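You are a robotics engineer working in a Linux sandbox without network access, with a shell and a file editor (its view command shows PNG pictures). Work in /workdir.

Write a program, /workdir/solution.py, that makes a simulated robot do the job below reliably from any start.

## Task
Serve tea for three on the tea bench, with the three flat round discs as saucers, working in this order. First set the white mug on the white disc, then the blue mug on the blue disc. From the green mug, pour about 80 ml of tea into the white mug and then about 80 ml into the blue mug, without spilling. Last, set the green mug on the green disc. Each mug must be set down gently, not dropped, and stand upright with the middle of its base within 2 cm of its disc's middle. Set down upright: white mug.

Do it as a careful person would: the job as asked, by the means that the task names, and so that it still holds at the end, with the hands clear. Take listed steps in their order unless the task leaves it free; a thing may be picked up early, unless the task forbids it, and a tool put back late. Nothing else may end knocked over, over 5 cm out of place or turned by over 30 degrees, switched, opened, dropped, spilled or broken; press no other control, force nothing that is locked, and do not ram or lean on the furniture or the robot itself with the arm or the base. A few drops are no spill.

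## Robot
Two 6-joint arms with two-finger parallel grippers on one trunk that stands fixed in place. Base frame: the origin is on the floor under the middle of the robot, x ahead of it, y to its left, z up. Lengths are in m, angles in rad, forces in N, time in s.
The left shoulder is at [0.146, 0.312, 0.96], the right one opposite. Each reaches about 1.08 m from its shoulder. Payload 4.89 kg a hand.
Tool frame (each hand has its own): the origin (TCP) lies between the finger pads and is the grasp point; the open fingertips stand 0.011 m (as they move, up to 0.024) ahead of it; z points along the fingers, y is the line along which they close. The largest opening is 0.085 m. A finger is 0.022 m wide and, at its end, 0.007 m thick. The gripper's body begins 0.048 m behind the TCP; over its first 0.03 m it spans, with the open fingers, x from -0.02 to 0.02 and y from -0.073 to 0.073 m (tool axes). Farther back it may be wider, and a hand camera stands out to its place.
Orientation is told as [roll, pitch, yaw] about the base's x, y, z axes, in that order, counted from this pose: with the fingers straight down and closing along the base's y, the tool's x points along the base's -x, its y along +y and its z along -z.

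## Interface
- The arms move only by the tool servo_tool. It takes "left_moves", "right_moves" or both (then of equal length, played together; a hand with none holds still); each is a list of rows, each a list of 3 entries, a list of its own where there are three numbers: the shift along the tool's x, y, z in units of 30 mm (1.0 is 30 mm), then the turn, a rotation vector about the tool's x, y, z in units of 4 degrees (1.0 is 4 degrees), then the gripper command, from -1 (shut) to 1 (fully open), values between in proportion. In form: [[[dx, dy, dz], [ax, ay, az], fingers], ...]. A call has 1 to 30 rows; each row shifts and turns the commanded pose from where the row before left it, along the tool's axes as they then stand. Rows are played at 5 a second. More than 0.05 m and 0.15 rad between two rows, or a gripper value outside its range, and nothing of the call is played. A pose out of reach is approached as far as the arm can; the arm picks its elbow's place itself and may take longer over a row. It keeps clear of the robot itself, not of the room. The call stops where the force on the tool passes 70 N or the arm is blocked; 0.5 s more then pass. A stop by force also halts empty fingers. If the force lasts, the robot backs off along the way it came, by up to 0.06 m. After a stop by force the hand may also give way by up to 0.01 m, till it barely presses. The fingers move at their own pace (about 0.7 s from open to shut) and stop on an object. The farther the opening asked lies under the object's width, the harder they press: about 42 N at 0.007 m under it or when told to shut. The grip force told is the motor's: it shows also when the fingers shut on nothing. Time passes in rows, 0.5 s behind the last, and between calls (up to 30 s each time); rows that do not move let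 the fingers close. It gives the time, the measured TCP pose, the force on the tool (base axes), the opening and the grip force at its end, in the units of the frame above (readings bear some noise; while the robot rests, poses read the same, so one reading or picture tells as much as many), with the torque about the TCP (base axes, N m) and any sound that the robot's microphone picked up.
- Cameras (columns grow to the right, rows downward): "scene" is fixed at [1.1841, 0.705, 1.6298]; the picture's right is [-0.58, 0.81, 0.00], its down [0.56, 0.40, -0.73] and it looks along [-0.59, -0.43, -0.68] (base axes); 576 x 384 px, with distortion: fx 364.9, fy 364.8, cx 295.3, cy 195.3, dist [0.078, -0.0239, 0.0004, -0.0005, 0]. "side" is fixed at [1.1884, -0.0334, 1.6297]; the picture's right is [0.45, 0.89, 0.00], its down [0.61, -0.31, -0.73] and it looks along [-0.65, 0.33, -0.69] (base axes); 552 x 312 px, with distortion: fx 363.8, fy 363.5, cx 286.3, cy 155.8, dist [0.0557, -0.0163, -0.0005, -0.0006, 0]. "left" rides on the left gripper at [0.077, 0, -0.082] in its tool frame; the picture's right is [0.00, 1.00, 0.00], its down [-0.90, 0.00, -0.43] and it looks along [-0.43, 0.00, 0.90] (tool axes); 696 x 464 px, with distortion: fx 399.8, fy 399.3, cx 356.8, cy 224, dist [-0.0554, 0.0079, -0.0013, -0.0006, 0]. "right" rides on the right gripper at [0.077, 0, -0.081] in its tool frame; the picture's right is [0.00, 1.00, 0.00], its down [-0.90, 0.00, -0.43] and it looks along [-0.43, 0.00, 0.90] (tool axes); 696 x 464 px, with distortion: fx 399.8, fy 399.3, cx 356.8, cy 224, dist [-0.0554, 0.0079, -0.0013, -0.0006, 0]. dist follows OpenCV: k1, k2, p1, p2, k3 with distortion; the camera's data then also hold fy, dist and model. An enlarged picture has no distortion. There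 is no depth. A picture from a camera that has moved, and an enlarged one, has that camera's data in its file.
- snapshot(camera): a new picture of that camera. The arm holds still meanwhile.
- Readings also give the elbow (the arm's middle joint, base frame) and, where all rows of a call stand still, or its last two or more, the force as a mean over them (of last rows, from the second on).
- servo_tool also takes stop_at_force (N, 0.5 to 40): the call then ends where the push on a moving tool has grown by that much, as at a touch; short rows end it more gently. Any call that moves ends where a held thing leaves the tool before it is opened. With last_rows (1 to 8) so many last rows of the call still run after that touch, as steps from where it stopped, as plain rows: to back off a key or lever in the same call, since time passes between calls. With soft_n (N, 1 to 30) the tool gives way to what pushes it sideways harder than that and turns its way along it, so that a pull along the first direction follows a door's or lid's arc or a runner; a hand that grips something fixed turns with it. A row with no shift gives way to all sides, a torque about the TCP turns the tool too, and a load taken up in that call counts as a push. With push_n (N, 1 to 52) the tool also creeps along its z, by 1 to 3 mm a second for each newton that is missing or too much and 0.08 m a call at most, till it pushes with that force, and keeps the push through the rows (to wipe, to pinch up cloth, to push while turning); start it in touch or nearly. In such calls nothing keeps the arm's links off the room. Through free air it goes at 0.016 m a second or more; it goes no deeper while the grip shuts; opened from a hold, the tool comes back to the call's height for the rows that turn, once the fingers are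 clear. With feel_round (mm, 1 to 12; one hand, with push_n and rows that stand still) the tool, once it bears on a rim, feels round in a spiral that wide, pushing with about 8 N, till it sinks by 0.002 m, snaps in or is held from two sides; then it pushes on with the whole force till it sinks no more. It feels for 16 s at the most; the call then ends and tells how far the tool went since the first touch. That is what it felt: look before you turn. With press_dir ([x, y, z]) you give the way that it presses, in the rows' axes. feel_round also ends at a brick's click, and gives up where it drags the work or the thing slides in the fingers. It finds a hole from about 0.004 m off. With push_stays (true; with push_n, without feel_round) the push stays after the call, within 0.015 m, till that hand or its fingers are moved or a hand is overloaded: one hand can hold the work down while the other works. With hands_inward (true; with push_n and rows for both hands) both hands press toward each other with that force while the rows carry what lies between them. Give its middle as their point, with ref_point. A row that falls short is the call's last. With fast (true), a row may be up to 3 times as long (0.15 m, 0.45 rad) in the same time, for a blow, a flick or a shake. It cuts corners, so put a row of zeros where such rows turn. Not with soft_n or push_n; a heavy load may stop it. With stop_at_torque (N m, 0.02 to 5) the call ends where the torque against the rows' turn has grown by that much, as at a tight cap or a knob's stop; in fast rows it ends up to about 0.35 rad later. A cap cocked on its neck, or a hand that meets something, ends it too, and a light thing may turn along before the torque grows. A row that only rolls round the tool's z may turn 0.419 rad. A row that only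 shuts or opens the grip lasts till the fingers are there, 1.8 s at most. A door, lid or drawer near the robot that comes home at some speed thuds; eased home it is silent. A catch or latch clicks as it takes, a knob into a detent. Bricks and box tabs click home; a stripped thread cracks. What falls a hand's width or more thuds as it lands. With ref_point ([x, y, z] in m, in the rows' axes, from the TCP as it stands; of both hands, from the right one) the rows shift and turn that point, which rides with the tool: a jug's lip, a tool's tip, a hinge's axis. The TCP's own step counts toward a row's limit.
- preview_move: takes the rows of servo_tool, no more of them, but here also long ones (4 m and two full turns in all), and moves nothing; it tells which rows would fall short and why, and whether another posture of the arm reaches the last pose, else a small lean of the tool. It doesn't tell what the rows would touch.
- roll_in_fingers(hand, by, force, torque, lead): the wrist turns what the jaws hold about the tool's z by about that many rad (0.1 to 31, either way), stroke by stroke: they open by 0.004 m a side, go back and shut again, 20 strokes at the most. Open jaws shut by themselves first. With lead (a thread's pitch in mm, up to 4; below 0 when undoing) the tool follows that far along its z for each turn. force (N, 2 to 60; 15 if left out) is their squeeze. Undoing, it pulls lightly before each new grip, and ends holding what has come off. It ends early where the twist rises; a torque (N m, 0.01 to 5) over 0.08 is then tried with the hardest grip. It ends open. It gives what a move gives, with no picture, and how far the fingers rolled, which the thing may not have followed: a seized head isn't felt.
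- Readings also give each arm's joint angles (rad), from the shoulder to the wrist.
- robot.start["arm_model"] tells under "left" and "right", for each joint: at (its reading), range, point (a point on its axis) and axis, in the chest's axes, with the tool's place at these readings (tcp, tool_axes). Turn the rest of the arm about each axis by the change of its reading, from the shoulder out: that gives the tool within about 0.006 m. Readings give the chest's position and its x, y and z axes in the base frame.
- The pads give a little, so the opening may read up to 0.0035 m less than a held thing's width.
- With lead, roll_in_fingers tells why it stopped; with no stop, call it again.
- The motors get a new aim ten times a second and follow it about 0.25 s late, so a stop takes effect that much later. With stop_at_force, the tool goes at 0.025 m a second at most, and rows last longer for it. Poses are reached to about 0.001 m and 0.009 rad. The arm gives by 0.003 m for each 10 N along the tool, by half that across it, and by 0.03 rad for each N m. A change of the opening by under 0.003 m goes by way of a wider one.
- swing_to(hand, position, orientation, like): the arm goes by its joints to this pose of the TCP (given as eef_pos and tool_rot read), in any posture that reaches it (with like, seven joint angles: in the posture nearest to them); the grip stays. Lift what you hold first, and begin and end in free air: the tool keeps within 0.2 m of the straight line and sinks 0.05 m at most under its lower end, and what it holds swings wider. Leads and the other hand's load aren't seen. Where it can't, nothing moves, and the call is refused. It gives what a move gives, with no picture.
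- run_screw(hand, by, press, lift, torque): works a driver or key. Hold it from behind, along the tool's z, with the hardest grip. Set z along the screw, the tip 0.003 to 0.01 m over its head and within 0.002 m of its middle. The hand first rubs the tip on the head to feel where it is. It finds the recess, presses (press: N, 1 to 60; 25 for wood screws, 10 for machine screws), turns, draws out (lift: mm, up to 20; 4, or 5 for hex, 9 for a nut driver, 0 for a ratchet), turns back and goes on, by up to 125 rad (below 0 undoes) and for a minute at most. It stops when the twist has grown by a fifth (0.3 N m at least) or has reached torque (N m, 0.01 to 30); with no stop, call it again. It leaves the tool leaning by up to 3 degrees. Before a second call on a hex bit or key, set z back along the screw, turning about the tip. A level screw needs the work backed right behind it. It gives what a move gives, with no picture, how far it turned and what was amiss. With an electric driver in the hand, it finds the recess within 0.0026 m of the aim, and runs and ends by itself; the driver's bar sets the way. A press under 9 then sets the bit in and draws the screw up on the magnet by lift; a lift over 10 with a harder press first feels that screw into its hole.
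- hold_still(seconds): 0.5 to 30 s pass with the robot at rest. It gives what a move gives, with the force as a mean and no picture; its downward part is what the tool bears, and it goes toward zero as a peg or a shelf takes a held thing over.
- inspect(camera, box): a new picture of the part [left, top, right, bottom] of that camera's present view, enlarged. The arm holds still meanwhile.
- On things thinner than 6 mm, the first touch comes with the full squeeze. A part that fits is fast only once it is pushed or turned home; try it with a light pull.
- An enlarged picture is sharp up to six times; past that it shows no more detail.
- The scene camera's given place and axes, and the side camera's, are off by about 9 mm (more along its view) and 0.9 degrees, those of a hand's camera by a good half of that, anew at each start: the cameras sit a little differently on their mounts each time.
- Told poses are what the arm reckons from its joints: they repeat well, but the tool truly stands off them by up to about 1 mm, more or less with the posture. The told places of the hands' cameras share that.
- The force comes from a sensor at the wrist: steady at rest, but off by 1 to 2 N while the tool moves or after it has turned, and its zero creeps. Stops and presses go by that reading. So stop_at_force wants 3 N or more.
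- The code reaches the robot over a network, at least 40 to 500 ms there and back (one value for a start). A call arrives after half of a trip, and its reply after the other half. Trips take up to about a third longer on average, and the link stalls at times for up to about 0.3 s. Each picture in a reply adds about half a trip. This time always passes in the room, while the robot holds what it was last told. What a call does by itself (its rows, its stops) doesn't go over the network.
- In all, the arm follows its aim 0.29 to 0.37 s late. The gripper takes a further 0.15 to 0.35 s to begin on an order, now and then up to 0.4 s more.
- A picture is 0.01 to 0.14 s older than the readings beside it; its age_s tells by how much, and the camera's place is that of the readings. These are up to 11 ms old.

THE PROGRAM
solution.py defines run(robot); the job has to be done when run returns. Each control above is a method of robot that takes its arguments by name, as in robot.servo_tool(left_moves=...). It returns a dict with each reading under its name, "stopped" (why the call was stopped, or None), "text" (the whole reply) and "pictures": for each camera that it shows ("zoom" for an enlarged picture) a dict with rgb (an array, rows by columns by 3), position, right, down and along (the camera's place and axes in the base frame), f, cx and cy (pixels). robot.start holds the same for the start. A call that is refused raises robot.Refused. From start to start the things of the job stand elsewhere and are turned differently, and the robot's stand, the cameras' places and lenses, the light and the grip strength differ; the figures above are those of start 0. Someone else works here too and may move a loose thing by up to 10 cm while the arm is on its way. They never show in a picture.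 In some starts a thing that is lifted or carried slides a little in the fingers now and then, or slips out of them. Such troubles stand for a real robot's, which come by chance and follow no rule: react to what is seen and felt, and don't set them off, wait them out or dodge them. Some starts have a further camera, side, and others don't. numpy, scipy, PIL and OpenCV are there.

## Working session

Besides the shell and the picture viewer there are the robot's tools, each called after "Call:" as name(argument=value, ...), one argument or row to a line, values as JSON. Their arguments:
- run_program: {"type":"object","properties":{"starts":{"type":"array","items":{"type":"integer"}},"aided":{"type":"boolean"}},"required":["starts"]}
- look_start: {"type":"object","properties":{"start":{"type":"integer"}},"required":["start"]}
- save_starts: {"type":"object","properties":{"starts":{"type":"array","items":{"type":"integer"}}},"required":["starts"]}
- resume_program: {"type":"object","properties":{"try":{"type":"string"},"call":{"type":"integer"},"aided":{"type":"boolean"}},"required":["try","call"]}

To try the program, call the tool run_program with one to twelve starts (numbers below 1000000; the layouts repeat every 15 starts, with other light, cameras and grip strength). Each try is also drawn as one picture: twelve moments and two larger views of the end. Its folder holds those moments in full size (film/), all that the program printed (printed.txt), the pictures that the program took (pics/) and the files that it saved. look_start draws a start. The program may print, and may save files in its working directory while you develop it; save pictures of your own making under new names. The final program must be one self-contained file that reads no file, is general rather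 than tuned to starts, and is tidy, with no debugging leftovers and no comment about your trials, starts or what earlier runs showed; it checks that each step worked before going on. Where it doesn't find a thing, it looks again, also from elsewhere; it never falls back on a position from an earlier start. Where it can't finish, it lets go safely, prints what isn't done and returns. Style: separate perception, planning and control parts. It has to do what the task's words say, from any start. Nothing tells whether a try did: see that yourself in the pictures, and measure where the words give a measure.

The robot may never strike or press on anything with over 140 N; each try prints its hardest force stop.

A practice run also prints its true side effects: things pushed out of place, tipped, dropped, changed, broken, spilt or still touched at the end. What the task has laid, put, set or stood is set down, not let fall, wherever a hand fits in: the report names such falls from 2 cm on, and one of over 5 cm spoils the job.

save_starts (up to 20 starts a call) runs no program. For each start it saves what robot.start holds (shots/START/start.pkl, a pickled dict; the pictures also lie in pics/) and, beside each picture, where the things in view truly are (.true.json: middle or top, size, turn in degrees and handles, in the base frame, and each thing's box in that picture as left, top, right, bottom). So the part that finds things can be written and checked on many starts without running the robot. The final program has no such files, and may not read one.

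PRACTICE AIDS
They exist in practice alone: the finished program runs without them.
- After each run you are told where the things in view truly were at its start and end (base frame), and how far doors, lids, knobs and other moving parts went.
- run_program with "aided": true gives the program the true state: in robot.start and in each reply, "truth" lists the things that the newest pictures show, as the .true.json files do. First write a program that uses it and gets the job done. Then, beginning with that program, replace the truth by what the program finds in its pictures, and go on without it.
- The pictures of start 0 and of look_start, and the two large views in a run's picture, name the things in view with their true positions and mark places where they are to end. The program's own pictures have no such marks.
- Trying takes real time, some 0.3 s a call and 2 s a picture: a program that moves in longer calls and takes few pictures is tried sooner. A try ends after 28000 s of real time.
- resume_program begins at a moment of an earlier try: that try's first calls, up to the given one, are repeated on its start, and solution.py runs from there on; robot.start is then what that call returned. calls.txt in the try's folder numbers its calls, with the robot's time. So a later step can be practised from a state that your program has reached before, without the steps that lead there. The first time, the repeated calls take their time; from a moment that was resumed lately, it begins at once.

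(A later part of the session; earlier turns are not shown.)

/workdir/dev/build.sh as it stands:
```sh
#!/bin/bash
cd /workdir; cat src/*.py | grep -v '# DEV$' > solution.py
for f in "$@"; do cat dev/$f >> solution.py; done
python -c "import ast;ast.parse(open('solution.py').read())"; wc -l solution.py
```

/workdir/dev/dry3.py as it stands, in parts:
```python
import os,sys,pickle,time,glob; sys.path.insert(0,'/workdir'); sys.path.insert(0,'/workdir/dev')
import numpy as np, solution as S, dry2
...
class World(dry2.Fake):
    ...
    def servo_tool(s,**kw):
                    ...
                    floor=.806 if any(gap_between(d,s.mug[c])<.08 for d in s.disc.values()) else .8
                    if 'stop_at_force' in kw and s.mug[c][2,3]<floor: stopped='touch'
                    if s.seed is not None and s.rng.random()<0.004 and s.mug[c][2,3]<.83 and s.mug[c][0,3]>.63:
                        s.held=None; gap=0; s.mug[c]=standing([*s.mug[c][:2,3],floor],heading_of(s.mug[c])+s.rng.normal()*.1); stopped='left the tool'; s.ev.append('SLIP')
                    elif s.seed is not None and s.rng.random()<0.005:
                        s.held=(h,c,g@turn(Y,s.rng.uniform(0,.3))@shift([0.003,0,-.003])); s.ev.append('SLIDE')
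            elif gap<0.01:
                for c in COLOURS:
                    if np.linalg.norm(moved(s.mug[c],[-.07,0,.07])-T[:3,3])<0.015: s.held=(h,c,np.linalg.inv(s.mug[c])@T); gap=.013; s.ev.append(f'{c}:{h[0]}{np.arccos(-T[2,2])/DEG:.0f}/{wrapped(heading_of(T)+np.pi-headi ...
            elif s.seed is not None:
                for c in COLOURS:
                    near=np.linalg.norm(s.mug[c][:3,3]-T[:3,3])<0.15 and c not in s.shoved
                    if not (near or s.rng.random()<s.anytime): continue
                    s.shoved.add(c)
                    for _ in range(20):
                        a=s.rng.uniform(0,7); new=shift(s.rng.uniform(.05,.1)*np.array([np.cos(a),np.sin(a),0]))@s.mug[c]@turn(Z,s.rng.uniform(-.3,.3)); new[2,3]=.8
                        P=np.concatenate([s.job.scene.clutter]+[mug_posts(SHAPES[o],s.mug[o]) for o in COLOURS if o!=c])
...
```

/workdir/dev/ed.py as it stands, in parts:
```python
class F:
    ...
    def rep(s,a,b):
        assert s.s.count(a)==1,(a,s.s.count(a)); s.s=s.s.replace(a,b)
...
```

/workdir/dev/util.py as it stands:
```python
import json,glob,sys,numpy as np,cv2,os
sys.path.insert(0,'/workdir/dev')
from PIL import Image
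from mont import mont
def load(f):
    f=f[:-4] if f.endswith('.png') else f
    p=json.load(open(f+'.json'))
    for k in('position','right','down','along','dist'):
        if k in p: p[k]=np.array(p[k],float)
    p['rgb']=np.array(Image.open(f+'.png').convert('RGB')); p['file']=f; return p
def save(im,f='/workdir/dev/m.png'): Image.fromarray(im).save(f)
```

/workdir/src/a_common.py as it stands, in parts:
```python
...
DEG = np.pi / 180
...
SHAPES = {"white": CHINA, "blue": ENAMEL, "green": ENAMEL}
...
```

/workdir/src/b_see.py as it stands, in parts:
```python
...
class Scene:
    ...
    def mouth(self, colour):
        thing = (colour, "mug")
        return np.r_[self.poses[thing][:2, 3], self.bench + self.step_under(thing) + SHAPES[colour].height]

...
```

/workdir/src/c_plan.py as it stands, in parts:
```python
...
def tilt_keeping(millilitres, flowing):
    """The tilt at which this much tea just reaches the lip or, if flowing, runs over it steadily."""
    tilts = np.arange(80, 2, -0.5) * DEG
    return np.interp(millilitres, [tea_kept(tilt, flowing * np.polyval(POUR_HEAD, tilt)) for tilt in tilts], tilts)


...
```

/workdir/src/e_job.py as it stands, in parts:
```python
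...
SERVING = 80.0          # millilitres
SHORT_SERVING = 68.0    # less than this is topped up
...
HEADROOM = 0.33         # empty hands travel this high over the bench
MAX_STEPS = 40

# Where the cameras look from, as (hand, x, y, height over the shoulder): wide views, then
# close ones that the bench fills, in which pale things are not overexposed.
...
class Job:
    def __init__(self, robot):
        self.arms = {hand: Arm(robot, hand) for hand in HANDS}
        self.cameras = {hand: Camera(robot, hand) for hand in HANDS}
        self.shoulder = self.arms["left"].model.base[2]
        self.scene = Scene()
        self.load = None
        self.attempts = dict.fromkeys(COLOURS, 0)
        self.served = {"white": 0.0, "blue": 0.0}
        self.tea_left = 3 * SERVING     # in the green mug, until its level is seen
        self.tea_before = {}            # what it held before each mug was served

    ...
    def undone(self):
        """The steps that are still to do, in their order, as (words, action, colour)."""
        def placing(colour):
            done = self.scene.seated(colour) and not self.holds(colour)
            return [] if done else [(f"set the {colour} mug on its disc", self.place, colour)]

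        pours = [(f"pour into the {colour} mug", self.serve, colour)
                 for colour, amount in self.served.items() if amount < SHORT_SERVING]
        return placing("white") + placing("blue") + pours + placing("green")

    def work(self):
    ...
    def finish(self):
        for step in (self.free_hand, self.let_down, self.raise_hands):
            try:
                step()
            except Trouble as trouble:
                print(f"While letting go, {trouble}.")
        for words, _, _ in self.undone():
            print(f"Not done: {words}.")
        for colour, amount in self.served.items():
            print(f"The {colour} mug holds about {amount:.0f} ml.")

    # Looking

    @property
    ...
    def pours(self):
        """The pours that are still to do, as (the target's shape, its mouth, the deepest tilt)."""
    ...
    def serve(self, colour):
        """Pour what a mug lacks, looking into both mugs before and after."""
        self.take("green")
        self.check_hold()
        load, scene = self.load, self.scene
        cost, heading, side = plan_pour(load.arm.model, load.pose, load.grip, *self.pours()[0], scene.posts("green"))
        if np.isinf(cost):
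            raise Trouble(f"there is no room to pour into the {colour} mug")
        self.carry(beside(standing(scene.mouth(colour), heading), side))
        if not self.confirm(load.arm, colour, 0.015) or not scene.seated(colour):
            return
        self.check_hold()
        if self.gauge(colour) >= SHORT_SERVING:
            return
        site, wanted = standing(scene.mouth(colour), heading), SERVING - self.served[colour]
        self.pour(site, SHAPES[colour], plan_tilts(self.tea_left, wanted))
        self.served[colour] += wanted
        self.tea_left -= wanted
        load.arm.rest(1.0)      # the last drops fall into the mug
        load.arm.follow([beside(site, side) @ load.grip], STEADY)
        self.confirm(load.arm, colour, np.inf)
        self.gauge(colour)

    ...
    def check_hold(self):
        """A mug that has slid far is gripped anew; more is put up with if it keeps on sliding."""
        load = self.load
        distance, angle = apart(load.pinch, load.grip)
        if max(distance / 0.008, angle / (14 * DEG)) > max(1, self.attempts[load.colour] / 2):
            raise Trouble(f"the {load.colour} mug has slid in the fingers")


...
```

```bash
cd /workdir; dev/build.sh >/dev/null; nproc; for a in 3:301 11:1105 1:102 7:703 0:2 2:203 6:601; do (python dev/dry3.py $a | cut -c1-700) & done; wait
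```

```text
2
NOTFOUND the green mug
0 2 FAIL clock 221 pics 45 calls 82 cpu 8 MOVE white[89 16] [the white mug is not seen where it was.] white:r50/0 down MOVE blue[92 54] [the blue mug is not seen where it was.] blue:l50/-0 down MOVE green[76 64] [the green mug is not seen where it was.] green:l50/-0 SLIDE HIT white SLIDE SLIDE [the green mug has slid in the fingers.] HIT blue down [the green mug is not seen where it was.] [Not done: pour into the blue mug.] [Not done: set the green mug on its disc.]
6 601 FAIL clock 202 pics 40 calls 81 cpu 8 MOVE white[101 -20] [the fingers missed the white mug's handle.] white:r50/0 down MOVE blue[81 11] [the blue mug is not seen where it was.] blue:r50/0 down MOVE green[90 45] [the green mug is not seen where it was.] green:l50/0 SLIDE SLIDE down green:l31/0 down
2 203 FAIL clock 184 pics 32 calls 66 cpu 8 MOVE white[93  2] [the fingers missed the white mug's handle.] white:l50/0 down MOVE blue[96 41] [the blue mug is not seen where it was.] MOVE green[85 56] blue:l50/3 down [things stand otherwise than it seemed.] green:l50/-0 SLIDE down
3 301 FAIL clock 598 pics 123 calls 288 cpu 11 MOVE white[100 -10] HIT white [the fingers missed the white mug's handle.] white:r50/0 down MOVE blue[78 11] [the blue mug has moved.] [the fingers missed the blue mug's handle.] [the fingers missed the blue mug's handle.] [the fingers missed the blue mug's handle.] [the fingers missed the blue mug's handle.] [the fingers missed the blue mug's handle.] [the fingers missed the blue mug's handle.] [the fingers missed the blue mug's handle.] [the fingers missed the blue mug's handle.] [the fingers missed the blue mug's handle.] [the fingers missed the blue mug's handle.] [the fingers missed the blue mug's handle.] [the fingers missed the blue mug's
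11 1105 FAIL clock 595 pics 123 calls 291 cpu 11 MOVE white[79 -5] HIT white [the fingers missed the white mug's handle.] white:l50/-0 down MOVE blue[80 22] [the blue mug has moved.] [the fingers missed the blue mug's handle.] [the fingers missed the blue mug's handle.] [the fingers missed the blue mug's handle.] [the fingers missed the blue mug's handle.] [the fingers missed the blue mug's handle.] [the fingers missed the blue mug's handle.] [the fingers missed the blue mug's handle.] [the fingers missed the blue mug's handle.] [the fingers missed the blue mug's handle.] [the fingers missed the blue mug's handle.] [the fingers missed the blue mug's handle.] [the fingers missed the blue mug'
7 703 FAIL clock 663 pics 136 calls 217 cpu 13 MOVE white[68 25] HIT white [the fingers missed the white mug's handle.] white:r50/-0 down MOVE blue[84 52] [the blue mug has moved.] blue:l50/0 down MOVE green[93 69] [the green mug is not seen where it was.] green:l50/-0 SLIDE [the green mug has slid in the fingers.] down green:l42/-0 SLIDE SLIDE SLIDE [the green mug has slid in the fingers.] SLIP [the left arm stopped: left the tool.] green:l58/3 SLIDE [the blue mug is not seen where it was.] down green:l34/0 SLIDE SLIDE SLIDE SLIDE SLIDE [the green mug has slid in the fingers.] down green:l50/-0 SLIDE down [Not done: pour into the blue mug.] [Not done: set the green mug on its disc.]
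1 102 FAIL clock 683 pics 136 calls 217 cpu 13 MOVE white[80 15] HIT white [the fingers missed the white mug's handle.] white:l50/-0 down MOVE blue[85 35] [the blue mug has moved.] blue:l50/3 SLIDE down MOVE green[85 59] [the green mug has moved.] green:l50/-3 SLIP [the left arm stopped: left the tool.] green:l42/0 SLIDE SLIDE SLIDE [the green mug has slid in the fingers.] down green:l50/3 SLIDE SLIDE SLIDE SLIDE [the green mug has slid in the fingers.] SLIP green:l34/-0 SLIDE SLIDE SLIDE down [Not done: pour into the blue mug.] [Not done: set the green mug on its disc.]
```

```bash
cd /workdir; cat dev/build.sh dev/spy.py dev/ed.py; cat > /tmp/e.py <<'EOF'
import sys; sys.path.insert(0,'/workdir/dev')
from ed import F
with F('e_job.py') as f:
    f.rep("MAX_STEPS = 40\n","MAX_STEPS = 40\nMAX_POURS = 3           # into one mug\n")
    f.rep("""        self.served = {"white": 0.0, "blue": 0.0}
""","""        self.served = {"white": 0.0, "blue": 0.0}
        self.times_poured = dict.fromkeys(self.served, 0)
""")
    f.rep("""        pours = [(f"pour into the {colour} mug", self.serve, colour)
                 for colour, amount in self.served.items() if amount < SHORT_SERVING]
        return placing("white") + placing("blue") + pours + placing("green")
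""","""        pours = [(f"pour into the {colour} mug", self.serve, colour) for colour in self.wanting()]
        return placing("white") + placing("blue") + pours + placing("green")

    def wanting(self):
        return [colour for colour, amount in self.served.items()
                if amount < SHORT_SERVING and self.times_poured[colour] < MAX_POURS]
""")
    f.rep("""            print(f"The {colour} mug holds about {amount:.0f} ml.")
""","""            verdict = "Served" if abs(amount - SERVING) <= SERVING - SHORT_SERVING else "Not as asked"
            print(f"{verdict}: the {colour} mug holds about {amount:.0f} ml.")
""")
    f.rep("""        for colour, amount in self.served.items():
            if amount < SHORT_SERVING:
                tea -= SERVING - amount
                pours.append((SHAPES[colour], self.scene.mouth(colour), tilt_keeping(tea, True) + DEG))
""","""        for colour in self.wanting():
            tea -= SERVING - self.served[colour]
            pours.append((SHAPES[colour], self.scene.mouth(colour), tilt_keeping(tea, True) + DEG))
""")
    f.rep("""        self.served[colour] += wanted
""","""        self.times_poured[colour] += 1
        self.served[colour] += wanted
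""")
    f.rep("> max(1, self.attempts[load.colour] / 2):","> np.clip(self.attempts[load.colour] / 2, 1, 2):")
EOF
python /tmp/e.py; sed -i 's/if np.linalg.norm(moved(s.mug\[c\],\[-.07,0,.07\])-T\[:3,3\])<0.015: s.held/if np.linalg.norm((s.mug[c]@pinch(SHAPES[c],np.arccos(-T[2,2])))[:3,3]-T[:3,3])<0.018: s.held/; s/'"'"' '"'"'.join(W.ev)\[:900\]/{c:round(v) for c,v in W.tea.items()},'"'"' '"'"'.join(W.ev)[-500:]/' dev/dry3.py; dev/build.sh; python dev/dry3.py 3:301 11:1105 14:1403 1:102 7:703 & python dev/dry3.py 2:203 6:601 8:804 9:905 10:1003 12:1204; wait
```

```text
#!/bin/bash
cd /workdir; cat src/*.py | grep -v '# DEV$' > solution.py
for f in "$@"; do cat dev/$f >> solution.py; done
python -c "import ast;ast.parse(open('solution.py').read())"; wc -l solution.py


import time, json, sys
class Spy:
    def __init__(s,robot):
        s.r=robot; s.start=robot.start; s.Refused=robot.Refused; s.f=open('log.txt','w'); s.clock=0; s.n=0; s.T={}; s.recs=[]
        s.truth(robot.start)
    def log(s,*a): print(s.n,s.clock,*a,file=s.f,flush=True)
    def truth(s,r):
        for t in r.get('truth',[]):
            if 'mug' not in t['name'] and 'disc' not in t['name']: continue
            old=s.T.setdefault(t['name'],[])
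            if not any(np.linalg.norm(np.subtract(o['centre'],t['centre']))<0.002 and abs(o['tilt']-t['tilt'])<2 for o in old[-6:]):
                old.append(t); s.log('      truth',t['name'],t['centre'],t['yaw'],t['tilt'])
    def servo_tool(s,**k):
        h='left' if 'left_moves' in k else 'right'; s.n+=1
        r=s.r.servo_tool(**k); s.clock=r['clock']
        f=sys._getframe(); names=[]
        while f and f.f_code.co_name not in('work','run'): names.append(f.f_code.co_name); f=f.f_back
        s.log(h,'/'.join(n for n in names[::-1] if n not in('servo_tool','play','go')),len(k[h+'_moves']),r[h+'_eef_pos'],'gap',r[h+'_finger_gap'],r[h+'_finger_force'],r[h+'_ft_force'],r['stopped'] or '',*[l for l in r['text'].split('\n') if 'sound' in l or 'heard' in l])
        s.truth(r); return r
    def hold_still(s,**k): s.n+=1; return s.r.hold_still(**k)
    def snapshot(s,**k): s.n+=1; r=s.r.snapshot(**k); s.truth(r); return r
    def inspect(s,**k): s.n+=1; return s.r.inspect(**k)
_run,_look,_pour=run,Job.look,Job.pour
def look(self,arm,*a,**k):
    view,seen=_look(self,arm,*a,**k); L=self.load; R=arm.robot
    R.recs.append(dict(n=R.n,hand=arm.hand,gap=arm.gap,held=L and L.colour,grip=L and L.grip.tolist(),poses={' '.join(k):v.tolist() for k,v in self.scene.poses.items()})); json.dump(R.recs,open('recs.json','w'))
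    R.log('  LOOK bench',self.scene.bench and round(self.scene.bench,4),*[c[0]+k[0]+str((self.scene.poses[c,k][:3,3]*1000).round().astype(int)) for c,k in sorted(seen)],{c:round(float(t),1) for c,t in self.scene.tea.items() if t})
    if L:
        d=np.linalg.inv(L.pinch)@L.grip
        R.log('  HELD',L.colour,(d[:3,3]*1000).round(1),(Rotation.from_matrix(d[:3,:3]).as_rotvec()/DEG).round(1),'tea',round(self.scene.tea[L.colour] or 0,1))
    return view,seen
Job.look=look
def run(robot): _run(Spy(robot))
class F:
    def __init__(s,p): s.p='/workdir/src/'+p; s.s=open(s.p).read()
    def __enter__(s): return s
    def __exit__(s,*e):
        if e[0] is None: open(s.p,'w').write(s.s)
    def rep(s,a,b):
        assert s.s.count(a)==1,(a,s.s.count(a)); s.s=s.s.replace(a,b)
    def span(s,a,b,new):
        i=s.s.index(a); j=s.s.index(b,i) if b else len(s.s); s.s=s.s[:i]+new+s.s[j:]
1318 solution.py
3 301 OK  clock 180 pics 33 calls 66 cpu 2 {'white': 80, 'blue': 80, 'green': 60} MOVE white[100 -10] HIT white [the fingers missed the white mug's handle.] white:r50/0 down MOVE blue[78 11] [the blue mug has moved.] blue:r50/-13 down MOVE green[74 56] [the green mug is not seen where it was.] green:l50/0 SLIDE down
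2 203 FAIL clock 184 pics 32 calls 66 cpu 2 {'white': 80, 'blue': 101, 'green': 39} MOVE white[93  2] [the fingers missed the white mug's handle.] white:l50/0 down MOVE blue[96 41] [the blue mug is not seen where it was.] MOVE green[85 56] blue:l50/3 down [things stand otherwise than it seemed.] green:l50/-0 SLIDE down
11 1105 OK  clock 185 pics 33 calls 68 cpu 2 {'white': 80, 'blue': 80, 'green': 60} MOVE white[79 -5] HIT white [the fingers missed the white mug's handle.] white:l50/-0 down MOVE blue[80 22] [the blue mug has moved.] blue:l58/-13 down MOVE green[86 70] [the green mug is not seen where it was.] green:l50/-0 SLIDE down
6 601 FAIL clock 202 pics 40 calls 81 cpu 2 {'white': 102, 'blue': 74, 'green': 44} MOVE white[101 -20] [the fingers missed the white mug's handle.] white:r50/0 down MOVE blue[81 11] [the blue mug is not seen where it was.] blue:r50/0 down MOVE green[90 45] [the green mug is not seen where it was.] green:l50/0 SLIDE SLIDE down green:l31/0 down
8 804 FAIL clock 182 pics 33 calls 67 cpu 2 {'white': 80, 'blue': 110, 'green': 30} MOVE white[80 22] HIT white [the fingers missed the white mug's handle.] white:r50/-0 down MOVE blue[96 51] [the blue mug has moved.] blue:l50/0 down MOVE green[87 65] [the green mug is not seen where it was.] green:l50/-0 SLIDE down
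1 102 FAIL clock 227 pics 42 calls 83 cpu 2 {'white': 116, 'blue': 61, 'green': 44} MOVE white[80 15] HIT white [the fingers missed the white mug's handle.] white:l50/-0 down MOVE blue[85 35] [the blue mug has moved.] blue:l50/3 SLIDE down MOVE green[85 59] [the green mug has moved.] green:l50/-3 SLIP [the left arm stopped: left the tool.] green:l42/0 SLIDE SLIDE SLIDE down
9 905 FAIL clock 227 pics 44 calls 85 cpu 2 {'white': 138, 'blue': 39, 'green': 44} MOVE white[104  -5] [the fingers missed the white mug's handle.] white:r50/-3 down MOVE blue[75 24] [the blue mug has moved.] blue:l50/0 SLIDE down MOVE green[71 65] [the green mug is not seen where it was.] green:l50/0 SLIDE SLIDE [the green mug has slid in the fingers.] down green:l42/-0 SLIDE down
7 703 FAIL clock 215 pics 44 calls 82 cpu 2 {'white': 151, 'blue': 26, 'green': 44} MOVE white[68 25] HIT white [the fingers missed the white mug's handle.] white:r50/-0 down MOVE blue[84 52] [the blue mug has moved.] blue:l50/0 down MOVE green[93 69] [the green mug is not seen where it was.] green:l50/-0 SLIDE [the green mug has slid in the fingers.] down green:l42/-0 SLIDE down
10 1003 FAIL clock 292 pics 54 calls 112 cpu 3 {'white': 127, 'blue': 49, 'green': 44} MOVE white[ 89 -14] [the fingers missed the white mug's handle.] white:l50/0 down MOVE blue[90 26] [the blue mug is not seen where it was.] blue:l50/0 SLIP [the left arm stopped: left the tool.] blue:l42/6 SLIP [the left arm stopped: left the tool.] blue:l58/3 down MOVE green[84 37] [the green mug has moved.] green:l50/0 SLIP [the left arm stopped: left the tool.] green:l42/-0 SLIDE SLIDE SLIDE [the green mug has slid in the fingers.] down green:l58/-6 SLIDE down
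12 1204 FAIL clock 242 pics 42 calls 86 cpu 2 {'white': 80, 'blue': 104, 'green': 36} MOVE white[ 97 -16] [the white mug is not seen where it was.] white:r50/-0 down MOVE blue[91 28] [the blue mug is not seen where it was.] blue:l50/-0 SLIDE down MOVE green[91 36] [the green mug has moved.] green:l50/-9 SLIDE [the green mug has slid in the fingers.] down green:l42/-0 SLIDE SLIDE SLIDE down
```

```bash
cd /workdir; dev/build.sh spy.py
```

```text
1353 solution.py
```

Call:
run_program(
  starts=[20,21,22,23,24,25,26,27,28,29,32,34],
)

```text
start 20: the program ran to its end; ended at 163 s after 84 calls; force stops 0; side effects: none; picture: runs/013_start20/film.png
truly, at the start (base frame, m): mug middle [0.837, 0.158, 0.847], turned 180.0 degrees; wear disc middle [0.651, -0.055, 0.803], turned 105.0 degrees; enamel mug middle [0.96, 0.325, 0.84], turned -180.0 degrees; wear disc middle [0.732, 0.325, 0.803], turned -35.0 degrees; enamel mug middle [0.935, 0.488, 0.84], turned 180.0 degrees; wear disc middle [0.731, 0.472, 0.803], turned 73.0 degrees
truly, at the end (base frame, m): mug middle [0.633, -0.059, 0.853], turned -179.0 degrees; wear disc middle [0.651, -0.055, 0.803], turned 105.0 degrees; enamel mug middle [0.715, 0.328, 0.846], turned 172.0 degrees; wear disc middle [0.732, 0.325, 0.803], turned -34.0 degrees; enamel mug middle [0.715, 0.473, 0.846], turned 178.0 degrees; wear disc middle [0.731, 0.472, 0.803], turned 73.0 degrees
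truly, parts that move: kettle switch turns from 0 (shut) to 14 (open) degrees: 0 at the start, 0 to 0 on the way, 0 at the end; kettle lid turns from 0 (shut) to 82 (open) degrees: -0 at the start, -0 to -0 on the way, -0 at the end; spoons drawer slides from 0 (shut) to 429 (open) mm: 0 at the start, 0 to 0 on the way, 0 at the end; tea towels drawer slides from 0 (shut) to 429 (open) mm: -0 at the start, -0 to -0 on the way, -0 at the end; lunch box lid turns from 0 (shut) to 105 (open) degrees: -0 at the start, -0 to -0 on the way, -0 at the end
Trying again, as the blue mug is not seen where it was.
Served: the white mug holds about 79 ml.
Served: the blue mug holds about 81 ml.

start 21: the program ran to its end; ended at 216 s after 90 calls; force stops 0; side effects: none; picture: runs/013_start21/film.png
truly, at the start (base frame, m): mug middle [0.994, -0.135, 0.847], turned 180.0 degrees; wear disc middle [0.689, -0.032, 0.803], turned 6.0 degrees; enamel mug middle [0.721, 0.152, 0.84], turned -180.0 degrees; wear disc middle [0.703, 0.261, 0.803], turned -112.0 degrees; enamel mug middle [0.809, 0.512, 0.84], turned 180.0 degrees; wear disc middle [0.674, 0.452, 0.803], turned -97.0 degrees
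truly, at the end (base frame, m): mug middle [0.669, -0.028, 0.853], turned 179.0 degrees; wear disc middle [0.689, -0.032, 0.803], turned 6.0 degrees; enamel mug middle [0.687, 0.263, 0.846], turned -178.0 degrees; wear disc middle [0.703, 0.261, 0.803], turned -112.0 degrees; enamel mug middle [0.658, 0.452, 0.846], turned 177.0 degrees; wear disc middle [0.674, 0.452, 0.803], turned -97.0 degrees
truly, parts that move: kettle switch turns from 0 (shut) to 14 (open) degrees: 0 at the start, 0 to 0 on the way, 0 at the end; kettle lid turns from 0 (shut) to 82 (open) degrees: -0 at the start, -0 to -0 on the way, -0 at the end; microwave door turns from 0 (shut) to 100 (open) degrees: 0 at the start, 0 to 0 on the way, 0 at the end; microwave turntable turns from 0 (shut) to 90 (open) degrees: 0 at the start, 0 to 0 on the way, 0 at the end; tea things drawer slides from 0 (shut) to 429 (open) mm: 0 at the start, 0 to 0 on the way, 0 at the end; spoons drawer slides from 0 (shut) to 429 (open) mm: 0 at the start, 0 to 0 on the way, 0 at the end; tea towels drawer slides from 0 (shut) to 429 (open) mm: -0 at the start, -0 to -0 on the way, -0 at the end; lunch box lid turns from 0 (shut) to 105 (open) degrees: -0 at the start, -0 to -0 on the way, -0 at the end
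Trying again, as the white mug is not seen where it was.
Served: the white mug holds about 79 ml.
Served: the blue mug holds about 80 ml.

start 22: the program ran to its end; ended at 147 s after 77 calls; force stops 0; side effects: none; picture: runs/013_start22/film.png
truly, at the start (base frame, m): mug middle [0.708, 0.178, 0.847], turned 180.0 degrees; wear disc middle [0.689, 0.026, 0.803], turned 120.0 degrees; enamel mug middle [0.897, 0.475, 0.84], turned 180.0 degrees; wear disc middle [0.689, 0.375, 0.803], turned -102.0 degrees; enamel mug middle [0.832, 0.721, 0.84], turned 180.0 degrees; wear disc middle [0.703, 0.57, 0.803], turned 168.0 degrees
truly, at the end (base frame, m): mug middle [0.671, 0.028, 0.853], turned -178.0 degrees; wear disc middle [0.689, 0.026, 0.803], turned 120.0 degrees; enamel mug middle [0.673, 0.376, 0.846], turned 177.0 degrees; wear disc middle [0.689, 0.375, 0.803], turned -102.0 degrees; enamel mug middle [0.687, 0.566, 0.846], turned -179.0 degrees; wear disc middle [0.703, 0.57, 0.803], turned 168.0 degrees
truly, parts that move: kettle switch turns from 0 (shut) to 14 (open) degrees: 0 at the start, 0 to 0 on the way, 0 at the end; kettle lid turns from 0 (shut) to 82 (open) degrees: -0 at the start, -0 to -0 on the way, -0 at the end; spoons drawer slides from 0 (shut) to 429 (open) mm: 0 at the start, 0 to 0 on the way, 0 at the end; lunch box lid turns from 0 (shut) to 105 (open) degrees: -0 at the start, -0 to -0 on the way, -0 at the end; tea towels drawer slides from 0 (shut) to 429 (open) mm: -0 at the start, -0 to -0 on the way, -0 at the end
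Served: the white mug holds about 79 ml.
Served: the blue mug holds about 81 ml.

start 23: the program ran to its end; ended at 147 s after 77 calls; force stops 0; side effects: none; picture: runs/013_start23/film.png
truly, at the start (base frame, m): mug middle [0.817, 0.161, 0.847], turned 180.0 degrees; wear disc middle [0.686, 0.055, 0.803], turned -17.0 degrees; enamel mug middle [0.914, 0.431, 0.84], turned 180.0 degrees; wear disc middle [0.646, 0.222, 0.803], turned -64.0 degrees; enamel mug middle [0.776, 0.647, 0.84], turned 180.0 degrees; wear disc middle [0.756, 0.504, 0.803], turned 9.0 degrees
truly, at the end (base frame, m): mug middle [0.671, 0.055, 0.853], turned 179.0 degrees; wear disc middle [0.686, 0.055, 0.803], turned -17.0 degrees; enamel mug middle [0.63, 0.223, 0.846], turned 162.0 degrees; wear disc middle [0.646, 0.222, 0.803], turned -64.0 degrees; enamel mug middle [0.739, 0.505, 0.846], turned -180.0 degrees; wear disc middle [0.756, 0.504, 0.803], turned 9.0 degrees
truly, parts that move: kettle switch turns from 0 (shut) to 14 (open) degrees: 0 at the start, 0 to 0 on the way, 0 at the end; kettle lid turns from 0 (shut) to 82 (open) degrees: -0 at the start, -0 to -0 on the way, -0 at the end; spoons drawer slides from 0 (shut) to 429 (open) mm: 0 at the start, 0 to 0 on the way, 0 at the end; tea towels drawer slides from 0 (shut) to 429 (open) mm: -0 at the start, -0 to -0 on the way, -0 at the end; lunch box lid turns from 0 (shut) to 105 (open) degrees: -0 at the start, -0 to -0 on the way, -0 at the end
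Served: the white mug holds about 80 ml.
Served: the blue mug holds about 82 ml.

start 24: the program ran to its end; ended at 144 s after 77 calls; force stops 0; side effects: none; picture: runs/013_start24/film.png
truly, at the start (base frame, m): mug middle [0.964, -0.057, 0.847], turned 180.0 degrees; wear disc middle [0.721, 0.127, 0.803], turned -81.0 degrees; enamel mug middle [0.824, 0.281, 0.84], turned -180.0 degrees; wear disc middle [0.778, 0.411, 0.803], turned -139.0 degrees; enamel mug middle [0.639, 0.595, 0.84], turned 180.0 degrees; wear disc middle [0.793, 0.573, 0.803], turned -145.0 degrees
truly, at the end (base frame, m): mug middle [0.701, 0.126, 0.853], turned -179.0 degrees; wear disc middle [0.721, 0.127, 0.803], turned -81.0 degrees; enamel mug middle [0.764, 0.401, 0.846], turned -150.0 degrees; wear disc middle [0.778, 0.411, 0.803], turned -138.0 degrees; enamel mug middle [0.778, 0.575, 0.846], turned 178.0 degrees; wear disc middle [0.793, 0.573, 0.803], turned -145.0 degrees
truly, parts that move: kettle switch turns from 0 (shut) to 14 (open) degrees: 0 at the start, 0 to 0 on the way, 0 at the end; kettle lid turns from 0 (shut) to 82 (open) degrees: -0 at the start, -0 to -0 on the way, -0 at the end; microwave door turns from 0 (shut) to 100 (open) degrees: 0 at the start, 0 to 0 on the way, 0 at the end; spoons drawer slides from 0 (shut) to 429 (open) mm: 0 at the start, 0 to 0 on the way, 0 at the end; tea towels drawer slides from 0 (shut) to 429 (open) mm: -0 at the start, -0 to -0 on the way, -0 at the end
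Served: the white mug holds about 79 ml.
Served: the blue mug holds about 82 ml.

start 25: the program ran to its end; ended at 175 s after 80 calls; force stops 0; side effects: none; picture: runs/013_start25/film.png
truly, at the start (base frame, m): mug middle [0.913, -0.055, 0.847], turned 180.0 degrees; wear disc middle [0.643, -0.078, 0.803], turned -38.0 degrees; enamel mug middle [0.822, 0.286, 0.84], turned 180.0 degrees; wear disc middle [0.683, 0.147, 0.803], turned 102.0 degrees; enamel mug middle [0.854, 0.425, 0.84], turned 180.0 degrees; wear disc middle [0.703, 0.478, 0.803], turned -137.0 degrees
truly, at the end (base frame, m): mug middle [0.626, -0.077, 0.853], turned -180.0 degrees; wear disc middle [0.643, -0.078, 0.803], turned -38.0 degrees; enamel mug middle [0.664, 0.145, 0.846], turned 177.0 degrees; wear disc middle [0.683, 0.147, 0.803], turned 102.0 degrees; enamel mug middle [0.686, 0.477, 0.846], turned 179.0 degrees; wear disc middle [0.703, 0.478, 0.803], turned -137.0 degrees
truly, parts that move: kettle switch turns from 0 (shut) to 14 (open) degrees: 0 at the start, 0 to 0 on the way, 0 at the end; kettle lid turns from 0 (shut) to 82 (open) degrees: -0 at the start, -0 to -0 on the way, -0 at the end; microwave door turns from 0 (shut) to 100 (open) degrees: 0 at the start, 0 to 0 on the way, 0 at the end; spoons drawer slides from 0 (shut) to 429 (open) mm: 0 at the start, 0 to 0 on the way, 0 at the end; tea towels drawer slides from 0 (shut) to 429 (open) mm: -0 at the start, -0 to -0 on the way, -0 at the end
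Served: the white mug holds about 79 ml.
Served: the blue mug holds about 82 ml.

start 26: the program ran to its end; ended at 184 s after 85 calls; force stops 0; side effects: none; picture: runs/013_start26/film.png
truly, at the start (base frame, m): mug middle [0.829, -0.074, 0.847], turned 180.0 degrees; wear disc middle [0.692, 0.156, 0.803], turned 8.0 degrees; enamel mug middle [0.824, 0.278, 0.84], turned 180.0 degrees; wear disc middle [0.652, 0.301, 0.803], turned -76.0 degrees; enamel mug middle [0.773, 0.662, 0.84], turned 180.0 degrees; wear disc middle [0.67, 0.531, 0.803], turned -104.0 degrees
truly, at the end (base frame, m): mug middle [0.671, 0.153, 0.853], turned -180.0 degrees; wear disc middle [0.692, 0.156, 0.803], turned 8.0 degrees; enamel mug middle [0.638, 0.305, 0.846], turned 169.0 degrees; wear disc middle [0.652, 0.301, 0.803], turned -76.0 degrees; enamel mug middle [0.655, 0.532, 0.846], turned 179.0 degrees; wear disc middle [0.67, 0.531, 0.803], turned -104.0 degrees
truly, parts that move: microwave door turns from 0 (shut) to 100 (open) degrees: 0 at the start, 0 to 0 on the way, 0 at the end; kettle switch turns from 0 (shut) to 14 (open) degrees: 0 at the start, 0 to 0 on the way, 0 at the end; tea things drawer slides from 0 (shut) to 429 (open) mm: 0 at the start, 0 to 0 on the way, 0 at the end; kettle lid turns from 0 (shut) to 82 (open) degrees: -0 at the start, -0 to -0 on the way, -0 at the end; spoons drawer slides from 0 (shut) to 429 (open) mm: 0 at the start, 0 to 0 on the way, 0 at the end
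Trying again, as the blue mug has moved.
Served: the white mug holds about 80 ml.
Served: the blue mug holds about 84 ml.

start 27: the program ran to its end; ended at 218 s after 99 calls; force stops 0; side effects: none; picture: runs/013_start27/film.png
truly, at the start (base frame, m): mug middle [0.872, -0.099, 0.847], turned 180.0 degrees; wear disc middle [0.657, -0.186, 0.803], turned 146.0 degrees; enamel mug middle [0.848, 0.23, 0.84], turned 180.0 degrees; wear disc middle [0.706, 0.3, 0.803], turned 51.0 degrees; enamel mug middle [0.887, 0.44, 0.84], turned 180.0 degrees; wear disc middle [0.735, 0.643, 0.803], turned -59.0 degrees
truly, at the end (base frame, m): mug middle [0.635, -0.185, 0.853], turned 179.0 degrees; wear disc middle [0.657, -0.186, 0.803], turned 146.0 degrees; enamel mug middle [0.69, 0.3, 0.846], turned 179.0 degrees; wear disc middle [0.706, 0.3, 0.803], turned 51.0 degrees; enamel mug middle [0.721, 0.644, 0.846], turned 179.0 degrees; wear disc middle [0.735, 0.643, 0.803], turned -59.0 degrees
truly, parts that move: kettle switch turns from 0 (shut) to 14 (open) degrees: 0 at the start, 0 to 0 on the way, 0 at the end; kettle lid turns from 0 (shut) to 82 (open) degrees: -0 at the start, -0 to -0 on the way, -0 at the end; microwave door turns from 0 (shut) to 100 (open) degrees: 0 at the start, 0 to 0 on the way, 0 at the end; tea things drawer slides from 0 (shut) to 429 (open) mm: 0 at the start, 0 to 0 on the way, 0 at the end; microwave turntable turns from 0 (shut) to 90 (open) degrees: 0 at the start, 0 to 0 on the way, 0 at the end; spoons drawer slides from 0 (shut) to 429 (open) mm: 0 at the start, 0 to 0 on the way, 0 at the end; lunch box lid turns from 0 (shut) to 105 (open) degrees: -0 at the start, -0 to -0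 on the way, -0 at the end; tea towels drawer slides from 0 (shut) to 429 (open) mm: -0 at the start, -0 to -0 on the way, -0 at the end
Trying again, as the white mug is not seen where it was.
Served: the white mug holds about 78 ml.
Served: the blue mug holds about 80 ml.

start 28: the program ran to its end; ended at 201 s after 86 calls; force stops 0; side effects: none; picture: runs/013_start28/film.png
truly, at the start (base frame, m): mug middle [0.941, -0.01, 0.847], turned 180.0 degrees; wear disc middle [0.77, -0.044, 0.803], turned -63.0 degrees; enamel mug middle [0.831, 0.274, 0.84], turned 180.0 degrees; wear disc middle [0.646, 0.246, 0.803], turned 33.0 degrees; enamel mug middle [0.813, 0.652, 0.84], turned 180.0 degrees; wear disc middle [0.677, 0.68, 0.803], turned -136.0 degrees
truly, at the end (base frame, m): mug middle [0.756, -0.044, 0.853], turned -179.0 degrees; wear disc middle [0.77, -0.044, 0.803], turned -63.0 degrees; enamel mug middle [0.631, 0.243, 0.846], turned 178.0 degrees; wear disc middle [0.646, 0.246, 0.803], turned 33.0 degrees; enamel mug middle [0.662, 0.679, 0.846], turned 179.0 degrees; wear disc middle [0.677, 0.68, 0.803], turned -136.0 degrees
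truly, parts that move: kettle switch turns from 0 (shut) to 14 (open) degrees: 0 at the start, 0 to 0 on the way, 0 at the end; kettle lid turns from 0 (shut) to 82 (open) degrees: -0 at the start, -0 to -0 on the way, -0 at the end; microwave door turns from 0 (shut) to 100 (open) degrees: 0 at the start, 0 to 0 on the way, 0 at the end; tea things drawer slides from 0 (shut) to 429 (open) mm: 0 at the start, 0 to 0 on the way, 0 at the end; microwave turntable turns from 0 (shut) to 90 (open) degrees: 0 at the start, 0 to 0 on the way, 0 at the end; spoons drawer slides from 0 (shut) to 429 (open) mm: 0 at the start, 0 to 0 on the way, 0 at the end; tea towels drawer slides from 0 (shut) to 429 (open) mm: -0 at the start, -0 to -0 on the way, -0 at the end; lunch box lid turns from 0 (shut) to 105 (open) degrees: -0 at the start, -0 to -0 on the way, -0 at the end
Trying again, as the blue mug has moved.
Served: the white mug holds about 79 ml.
Served: the blue mug holds about 81 ml.

start 29: the program ran to its end; ended at 162 s after 76 calls; force stops 0; side effects: none; picture: runs/013_start29/film.png
truly, at the start (base frame, m): mug middle [0.9, -0.004, 0.847], turned 180.0 degrees; wear disc middle [0.707, -0.141, 0.803], turned 49.0 degrees; enamel mug middle [0.787, 0.235, 0.84], turned 180.0 degrees; wear disc middle [0.731, 0.354, 0.803], turned 1.0 degrees; enamel mug middle [0.882, 0.475, 0.84], turned 180.0 degrees; wear disc middle [0.663, 0.623, 0.803], turned 155.0 degrees
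truly, at the end (base frame, m): mug middle [0.692, -0.14, 0.853], turned -179.0 degrees; wear disc middle [0.707, -0.141, 0.803], turned 49.0 degrees; enamel mug middle [0.717, 0.35, 0.846], turned -174.0 degrees; wear disc middle [0.731, 0.354, 0.803], turned 1.0 degrees; enamel mug middle [0.648, 0.622, 0.846], turned -179.0 degrees; wear disc middle [0.663, 0.623, 0.803], turned 155.0 degrees
truly, parts that move: kettle switch turns from 0 (shut) to 14 (open) degrees: 0 at the start, 0 to 0 on the way, 0 at the end; kettle lid turns from 0 (shut) to 82 (open) degrees: -0 at the start, -0 to -0 on the way, -0 at the end; microwave door turns from 0 (shut) to 100 (open) degrees: 0 at the start, 0 to 0 on the way, 0 at the end; tea things drawer slides from 0 (shut) to 429 (open) mm: 0 at the start, 0 to 0 on the way, 0 at the end; spoons drawer slides from 0 (shut) to 429 (open) mm: 0 at the start, 0 to 0 on the way, 0 at the end; lunch box lid turns from 0 (shut) to 105 (open) degrees: -0 at the start, -0 to -0 on the way, -0 at the end
Served: the white mug holds about 80 ml.
Served: the blue mug holds about 82 ml.

start 32: the program ran to its end; ended at 148 s after 77 calls; force stops 0; side effects: none; picture: runs/013_start32/film.png
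truly, at the start (base frame, m): mug middle [0.896, -0.041, 0.847], turned 180.0 degrees; wear disc middle [0.671, -0.097, 0.803], turned -143.0 degrees; enamel mug middle [0.864, 0.371, 0.84], turned 180.0 degrees; wear disc middle [0.64, 0.188, 0.803], turned 175.0 degrees; enamel mug middle [0.809, 0.491, 0.84], turned 180.0 degrees; wear disc middle [0.641, 0.584, 0.803], turned -36.0 degrees
truly, at the end (base frame, m): mug middle [0.651, -0.094, 0.853], turned 180.0 degrees; wear disc middle [0.671, -0.097, 0.803], turned -143.0 degrees; enamel mug middle [0.622, 0.194, 0.846], turned 159.0 degrees; wear disc middle [0.64, 0.188, 0.803], turned 175.0 degrees; enamel mug middle [0.626, 0.585, 0.846], turned 172.0 degrees; wear disc middle [0.641, 0.584, 0.803], turned -36.0 degrees
truly, parts that move: kettle switch turns from 0 (shut) to 14 (open) degrees: 0 at the start, 0 to 0 on the way, 0 at the end; kettle lid turns from 0 (shut) to 82 (open) degrees: -0 at the start, -0 to -0 on the way, -0 at the end; microwave door turns from 0 (shut) to 100 (open) degrees: 0 at the start, 0 to 0 on the way, 0 at the end; tea things drawer slides from 0 (shut) to 429 (open) mm: 0 at the start, 0 to 0 on the way, 0 at the end; spoons drawer slides from 0 (shut) to 429 (open) mm: 0 at the start, 0 to 0 on the way, 0 at the end; tea towels drawer slides from 0 (shut) to 429 (open) mm: -0 at the start, -0 to -0 on the way, -0 at the end
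Served: the white mug holds about 80 ml.
Served: the blue mug holds about 85 ml.

start 34: the program ran to its end; ended at 168 s after 79 calls; force stops 0; side effects: none; picture: runs/013_start34/film.png
truly, at the start (base frame, m): mug middle [0.797, -0.105, 0.847], turned 180.0 degrees; wear disc middle [0.689, 0.057, 0.803], turned 9.0 degrees; enamel mug middle [1.013, 0.522, 0.84], turned 180.0 degrees; wear disc middle [0.791, 0.224, 0.803], turned 173.0 degrees; enamel mug middle [0.896, 0.689, 0.84], turned 180.0 degrees; wear disc middle [0.689, 0.601, 0.803], turned 140.0 degrees
truly, at the end (base frame, m): mug middle [0.67, 0.059, 0.853], turned 178.0 degrees; wear disc middle [0.689, 0.057, 0.803], turned 9.0 degrees; enamel mug middle [0.776, 0.229, 0.846], turned 163.0 degrees; wear disc middle [0.791, 0.224, 0.803], turned 173.0 degrees; enamel mug middle [0.672, 0.604, 0.846], turned 178.0 degrees; wear disc middle [0.689, 0.601, 0.803], turned 140.0 degrees
truly, parts that move: kettle switch turns from 0 (shut) to 14 (open) degrees: 0 at the start, 0 to 0 on the way, 0 at the end; microwave door turns from 0 (shut) to 100 (open) degrees: 0 at the start, 0 to 0 on the way, 0 at the end; kettle lid turns from 0 (shut) to 82 (open) degrees: -0 at the start, -0 to -0 on the way, -0 at the end; tea things drawer slides from 0 (shut) to 429 (open) mm: 0 at the start, 0 to 0 on the way, 0 at the end; lunch box lid turns from 0 (shut) to 105 (open) degrees: -0 at the start, -0 to -0 on the way, -0 at the end; spoons drawer slides from 0 (shut) to 429 (open) mm: 0 at the start, 0 to 0 on the way, 0 at the end; tea towels drawer slides from 0 (shut) to 429 (open) mm: -0 at the start, -0 to -0 on the way, -0 at the end
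Served: the white mug holds about 82 ml.
Served: the blue mug holds about 87 ml.
```

```bash
cd /workdir; for s in 20 21 22 23 24 25 26 27 28 29 32 34; do echo "== $s: $(grep -m1 -o 'gap 0.01[0-9]* [0-9.]*' runs/013_start$s/log.txt)"; grep HELD runs/013_start$s/log.txt | awk '{$1="";$2="";$3="";print}' | tr -s ' ' | awk 'NR==2||NR==4||NR==5||NR==7||NR==8||NR==11{printf "%s |",$0}END{print ""}'; done; cat dev/endv.py dev/after.py
```

```text
== 20: gap 0.0136 38.4
 white [-0.9 -0.2 0.5] [ 0.4 -0.5 0.3] tea 0 | blue [-1.5 0.6 -0.5] [-0.3 -0.2 -0. ] tea 0 | green [-1.3 -0.3 -1.4] [0.4 0.1 0.2] tea 220.7 | green [-1.6 -0.2 -1.4] [0.3 0.5 0.2] tea 0 | green [-2.1 -0.2 -1.2] [0.2 1.9 0.1] tea 142.2 | green [-2.3 -0.3 -1.3] [0.3 2. 0.3] tea 61.6 |
== 21: gap 0.0135 33.7
 white [-0.3 0.1 1.2] [0.4 0.8 0.6] tea 0 | blue [-1.6 -0.8 0.7] [0.8 0.3 0.4] tea 0 | green [0.1 0.2 1.1] [-0.1 0.3 0.1] tea 220.7 | green [-0.1 0.2 1.1] [-0. 0.6 0.1] tea 0 | green [-0.4 0. 1. ] [0.1 1.5 0.1] tea 143.1 | green [-0.6 -0. 1. ] [0.2 1.7 0.3] tea 66.2 |
== 22: gap 0.014 30.9
 white [ 2.1 -0.1 1.2] [ 0.1 -0.2 0. ] tea 0 | blue [-1.1 0.3 -0.2] [-0. 0.2 0.2] tea 0 | green [-0.6 0.2 -0.5] [-0.1 0.1 0.1] tea 219.7 | green [-0.8 0.2 -0.4] [-0.1 0.3 0. ] tea 0 | green [-1.1 0.1 -0.3] [-0.1 0.6 -0.1] tea 141.2 | green [-1.3 0.1 -0.5] [-0. 0.7 0. ] tea 61.6 |
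== 23: gap 0.014 27.2
 white [ 0.1 0.4 -1.1] [-0. -0.2 0.2] tea 0 | blue [-0.6 0.5 -0.6] [-0.2 0.1 0.1] tea 0 | green [-1.1 0.3 -1.1] [-0.1 -0.1 0. ] tea 220.7 | green [-1.3 0.1 -1.2] [-0. 0.6 0. ] tea 0 | green [-1.7 -0. -1.3] [0.1 1.7 0.1] tea 141.2 | green [-1.9 -0. -1.4] [0.2 1.8 0.2] tea 56.9 |
== 24: gap 0.0135 32.8
 white [-1.7 0.4 -0.1] [ 0.1 -0.3 0.3] tea 0 | blue [-0.8 0.4 -0.1] [-0.2 -0.1 -0. ] tea 0 | green [-0.7 -0.3 0.1] [0.2 0. 0.1] tea 220.7 | green [-0.7 -0.3 -0.1] [0.2 0. 0.1] tea 0 | green [-1. -0.3 -0.1] [0.4 0.2 0.3] tea 141.2 | green [-1.2 -0.2 -0.2] [0.3 0.4 0.1] tea 58.8 |
== 25: gap 0.0134 29.4
 white [-2.3 0.1 0.7] [0.4 0.5 0.5] tea 0 | blue [ 1.3 -0.1 -0.3] [0.1 0.2 0.1] tea 0 | green [-2.2 0.1 -0.6] [0.2 0.2 0.2] tea 219.7 | green [-2.2 0.1 -0.9] [0.1 0.6 0.2] tea 0 | green [-2.8 0. -0.5] [0.1 2.1 0.2] tea 141.2 | green [-3. 0. -0.8] [0.1 2.2 0.2] tea 58.8 |
== 26: gap 0.0141 24.5
 white [ 0.3 -0.2 0.6] [0.3 0.5 0.3] tea 0 | blue [ 0.9 -0.1 -0.2] [ 0. -0.1 -0. ] tea 0 | green [ 0.7 -0.1 -0.9] [ 0.1 -0.2 0.1] tea 219.7 | green [ 0.2 -0.2 -0.8] [0.2 1. 0.2] tea 0 | green [-0.2 -0.2 -0.8] [0.2 2.4 0.2] tea 137.4 | green [-0.5 -0.2 -0.8] [0.2 2.6 0.2] tea 52.3 |
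== 27: gap 0.0136 26.7
 white [ 0.3 -0.2 -0.3] [ 0.5 -0.6 0.4] tea 0 | blue [-2.2 0.5 -0.1] [-0.2 0.1 0.1] tea 0 | green [-0.6 -0.4 0.8] [0.5 0.3 0.4] tea 220.7 | green [-0.7 -0.4 0.8] [0.6 0.6 0.4] tea 0 | green [-1.2 -0.4 1. ] [0.6 1.8 0.4] tea 143.1 | green [-1.4 -0.5 1. ] [0.7 1.9 0.5] tea 63.4 |
== 28: gap 0.014 29.0
 white [ 0.2 0.2 -0.1] [0.2 0.6 0.4] tea 0 | blue [ 1.1 -0.1 0.2] [0.3 0.1 0.2] tea 0 | green [-0.2 0.4 -0.1] [-0.2 -0.1 0. ] tea 219.7 | green [-0.3 0.4 0. ] [-0.3 0. -0.2] tea 0 | green [-0.6 0.2 -0.1] [-0.2 0.6 -0.2] tea 142.2 | green [-0.8 0.2 -0.2] [-0.2 0.7 -0.1] tea 57.9 |
== 29: gap 0.014 26.8
 white [1.8 0.3 1.6] [0.1 0.4 0.3] tea 0 | blue [1.2 0.1 0.2] [0.1 0.1 0.2] tea 0 | green [-0.7 -0.1 -0.5] [ 0.1 -0.1 0.1] tea 219.7 | green [-1.2 -0.3 -0.3] [0.3 1.5 0.2] tea 0 | green [-1.7 -0.3 -0.2] [0.2 3.2 0.1] tea 140.3 | green [-1.9 -0.3 -0.4] [0.3 3.2 0.2] tea 57.9 |
== 32: gap 0.0141 21.2
 white [ 0.8 -0. 1.9] [0.5 0.9 0.5] tea 0 | blue [0.5 0.5 0.9] [-0.3 0.3 -0.1] tea 0 | green [ 0.8 -0.1 0.9] [0.2 0.7 0.2] tea 221.7 | green [-0.1 -0.1 1.2] [0.3 6.9 0.3] tea 0 | green [ 0.1 -0.1 1. ] [0.2 8.2 0.2] tea 141.2 | green [ 0.3 -0.1 0.4] [0.1 8.4 0.1] tea 55.1 |
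== 34: gap 0.0137 23.9
 white [-1.4 -0.3 0.5] [0.6 0.5 0.5] tea 0 | blue [-2.2 -0.3 -0.1] [ 0.3 -0. 0.2] tea 0 | green [-0.3 -0.2 -0.6] [0.3 0.7 0.2] tea 221.7 | green [-1.4 -0.3 0.1] [0.4 7.9 0.3] tea 0 | green [-1.1 -0.3 -0.4] [0.3 9.3 0.2] tea 138.4 | green [-1.4 -0.3 -0.7] [0.4 9.9 0.4] tea 50.5 |
from after import *
run,c=sys.argv[1:3]; ims=[]
for s in sys.argv[3:]:
    R,L=looks(run,s); P=np.array(R[-1]['poses'][c+' mug'])[:3,3]+[-0.04,0.04,0]
    vs=[View(p,told_pose(p),np.eye(4)) for p in (load(r['file']) for r in R[-2:])]
    v=min(vs,key=lambda v:abs(v.pixels(P)[0]-348)); im=crop(v,P,0.13,size=330); cv2.putText(im,s,(5,25),0,0.8,(255,0,0),2); ims.append(im)
k=3 if len(ims)<10 else 4
while len(ims)%k: ims.append(0*ims[0])
cv2.imwrite('/workdir/pics/m.png',np.vstack([np.hstack(ims[i:i+k]) for i in range(0,len(ims),k)])[...,::-1])
# montage of the look after each pour: after.py run colour starts...
exec(open('/workdir/dev/lib.py').read())
import json,re
def looks(run,s):
    d=f'/workdir/runs/{run}_start{s}'; R=json.load(open(d+'/recs.json')); F=[f for f in sorted(glob.glob(d+'/pics/*.png')) if '/000_' not in f and 'zoom' not in f]
    for r,f in zip(R,F): r['file']=f
    return R,open(d+'/log.txt').read().split('\n')
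if __name__=='__main__':
  run,c=sys.argv[1:3]; ims=[]
  for s in sys.argv[3:]:
    R,L=looks(run,s); ns=[int(l.split()[0]) for l in L if re.search(r'serve/pour \d',l)]
    n=ns[0] if c=='white' else ns[-1]; r=next(r for r in R if r['n']>n); p=load(r['file']); v=View(p,told_pose(p),np.eye(4))
    P=np.array(r['poses'][c+' mug'])[:3,3]+[-0.01,0,0.03]; im=crop(v,P,0.095,size=380); cv2.putText(im,s,(5,25),0,0.8,(255,0,0),2); ims.append(im)
    print(s,[l.split('{')[1][:-1].replace("'",'') for l in L if 'LOOK' in l and int(l.split()[0])>=ns[0]-3][:7])
  k=3 if len(ims)<10 else 4
  while len(ims)%k: ims.append(0*ims[0])
  cv2.imwrite('/workdir/pics/m.png',np.vstack([np.hstack(ims[i:i+k]) for i in range(0,len(ims),k)])[...,::-1])
```

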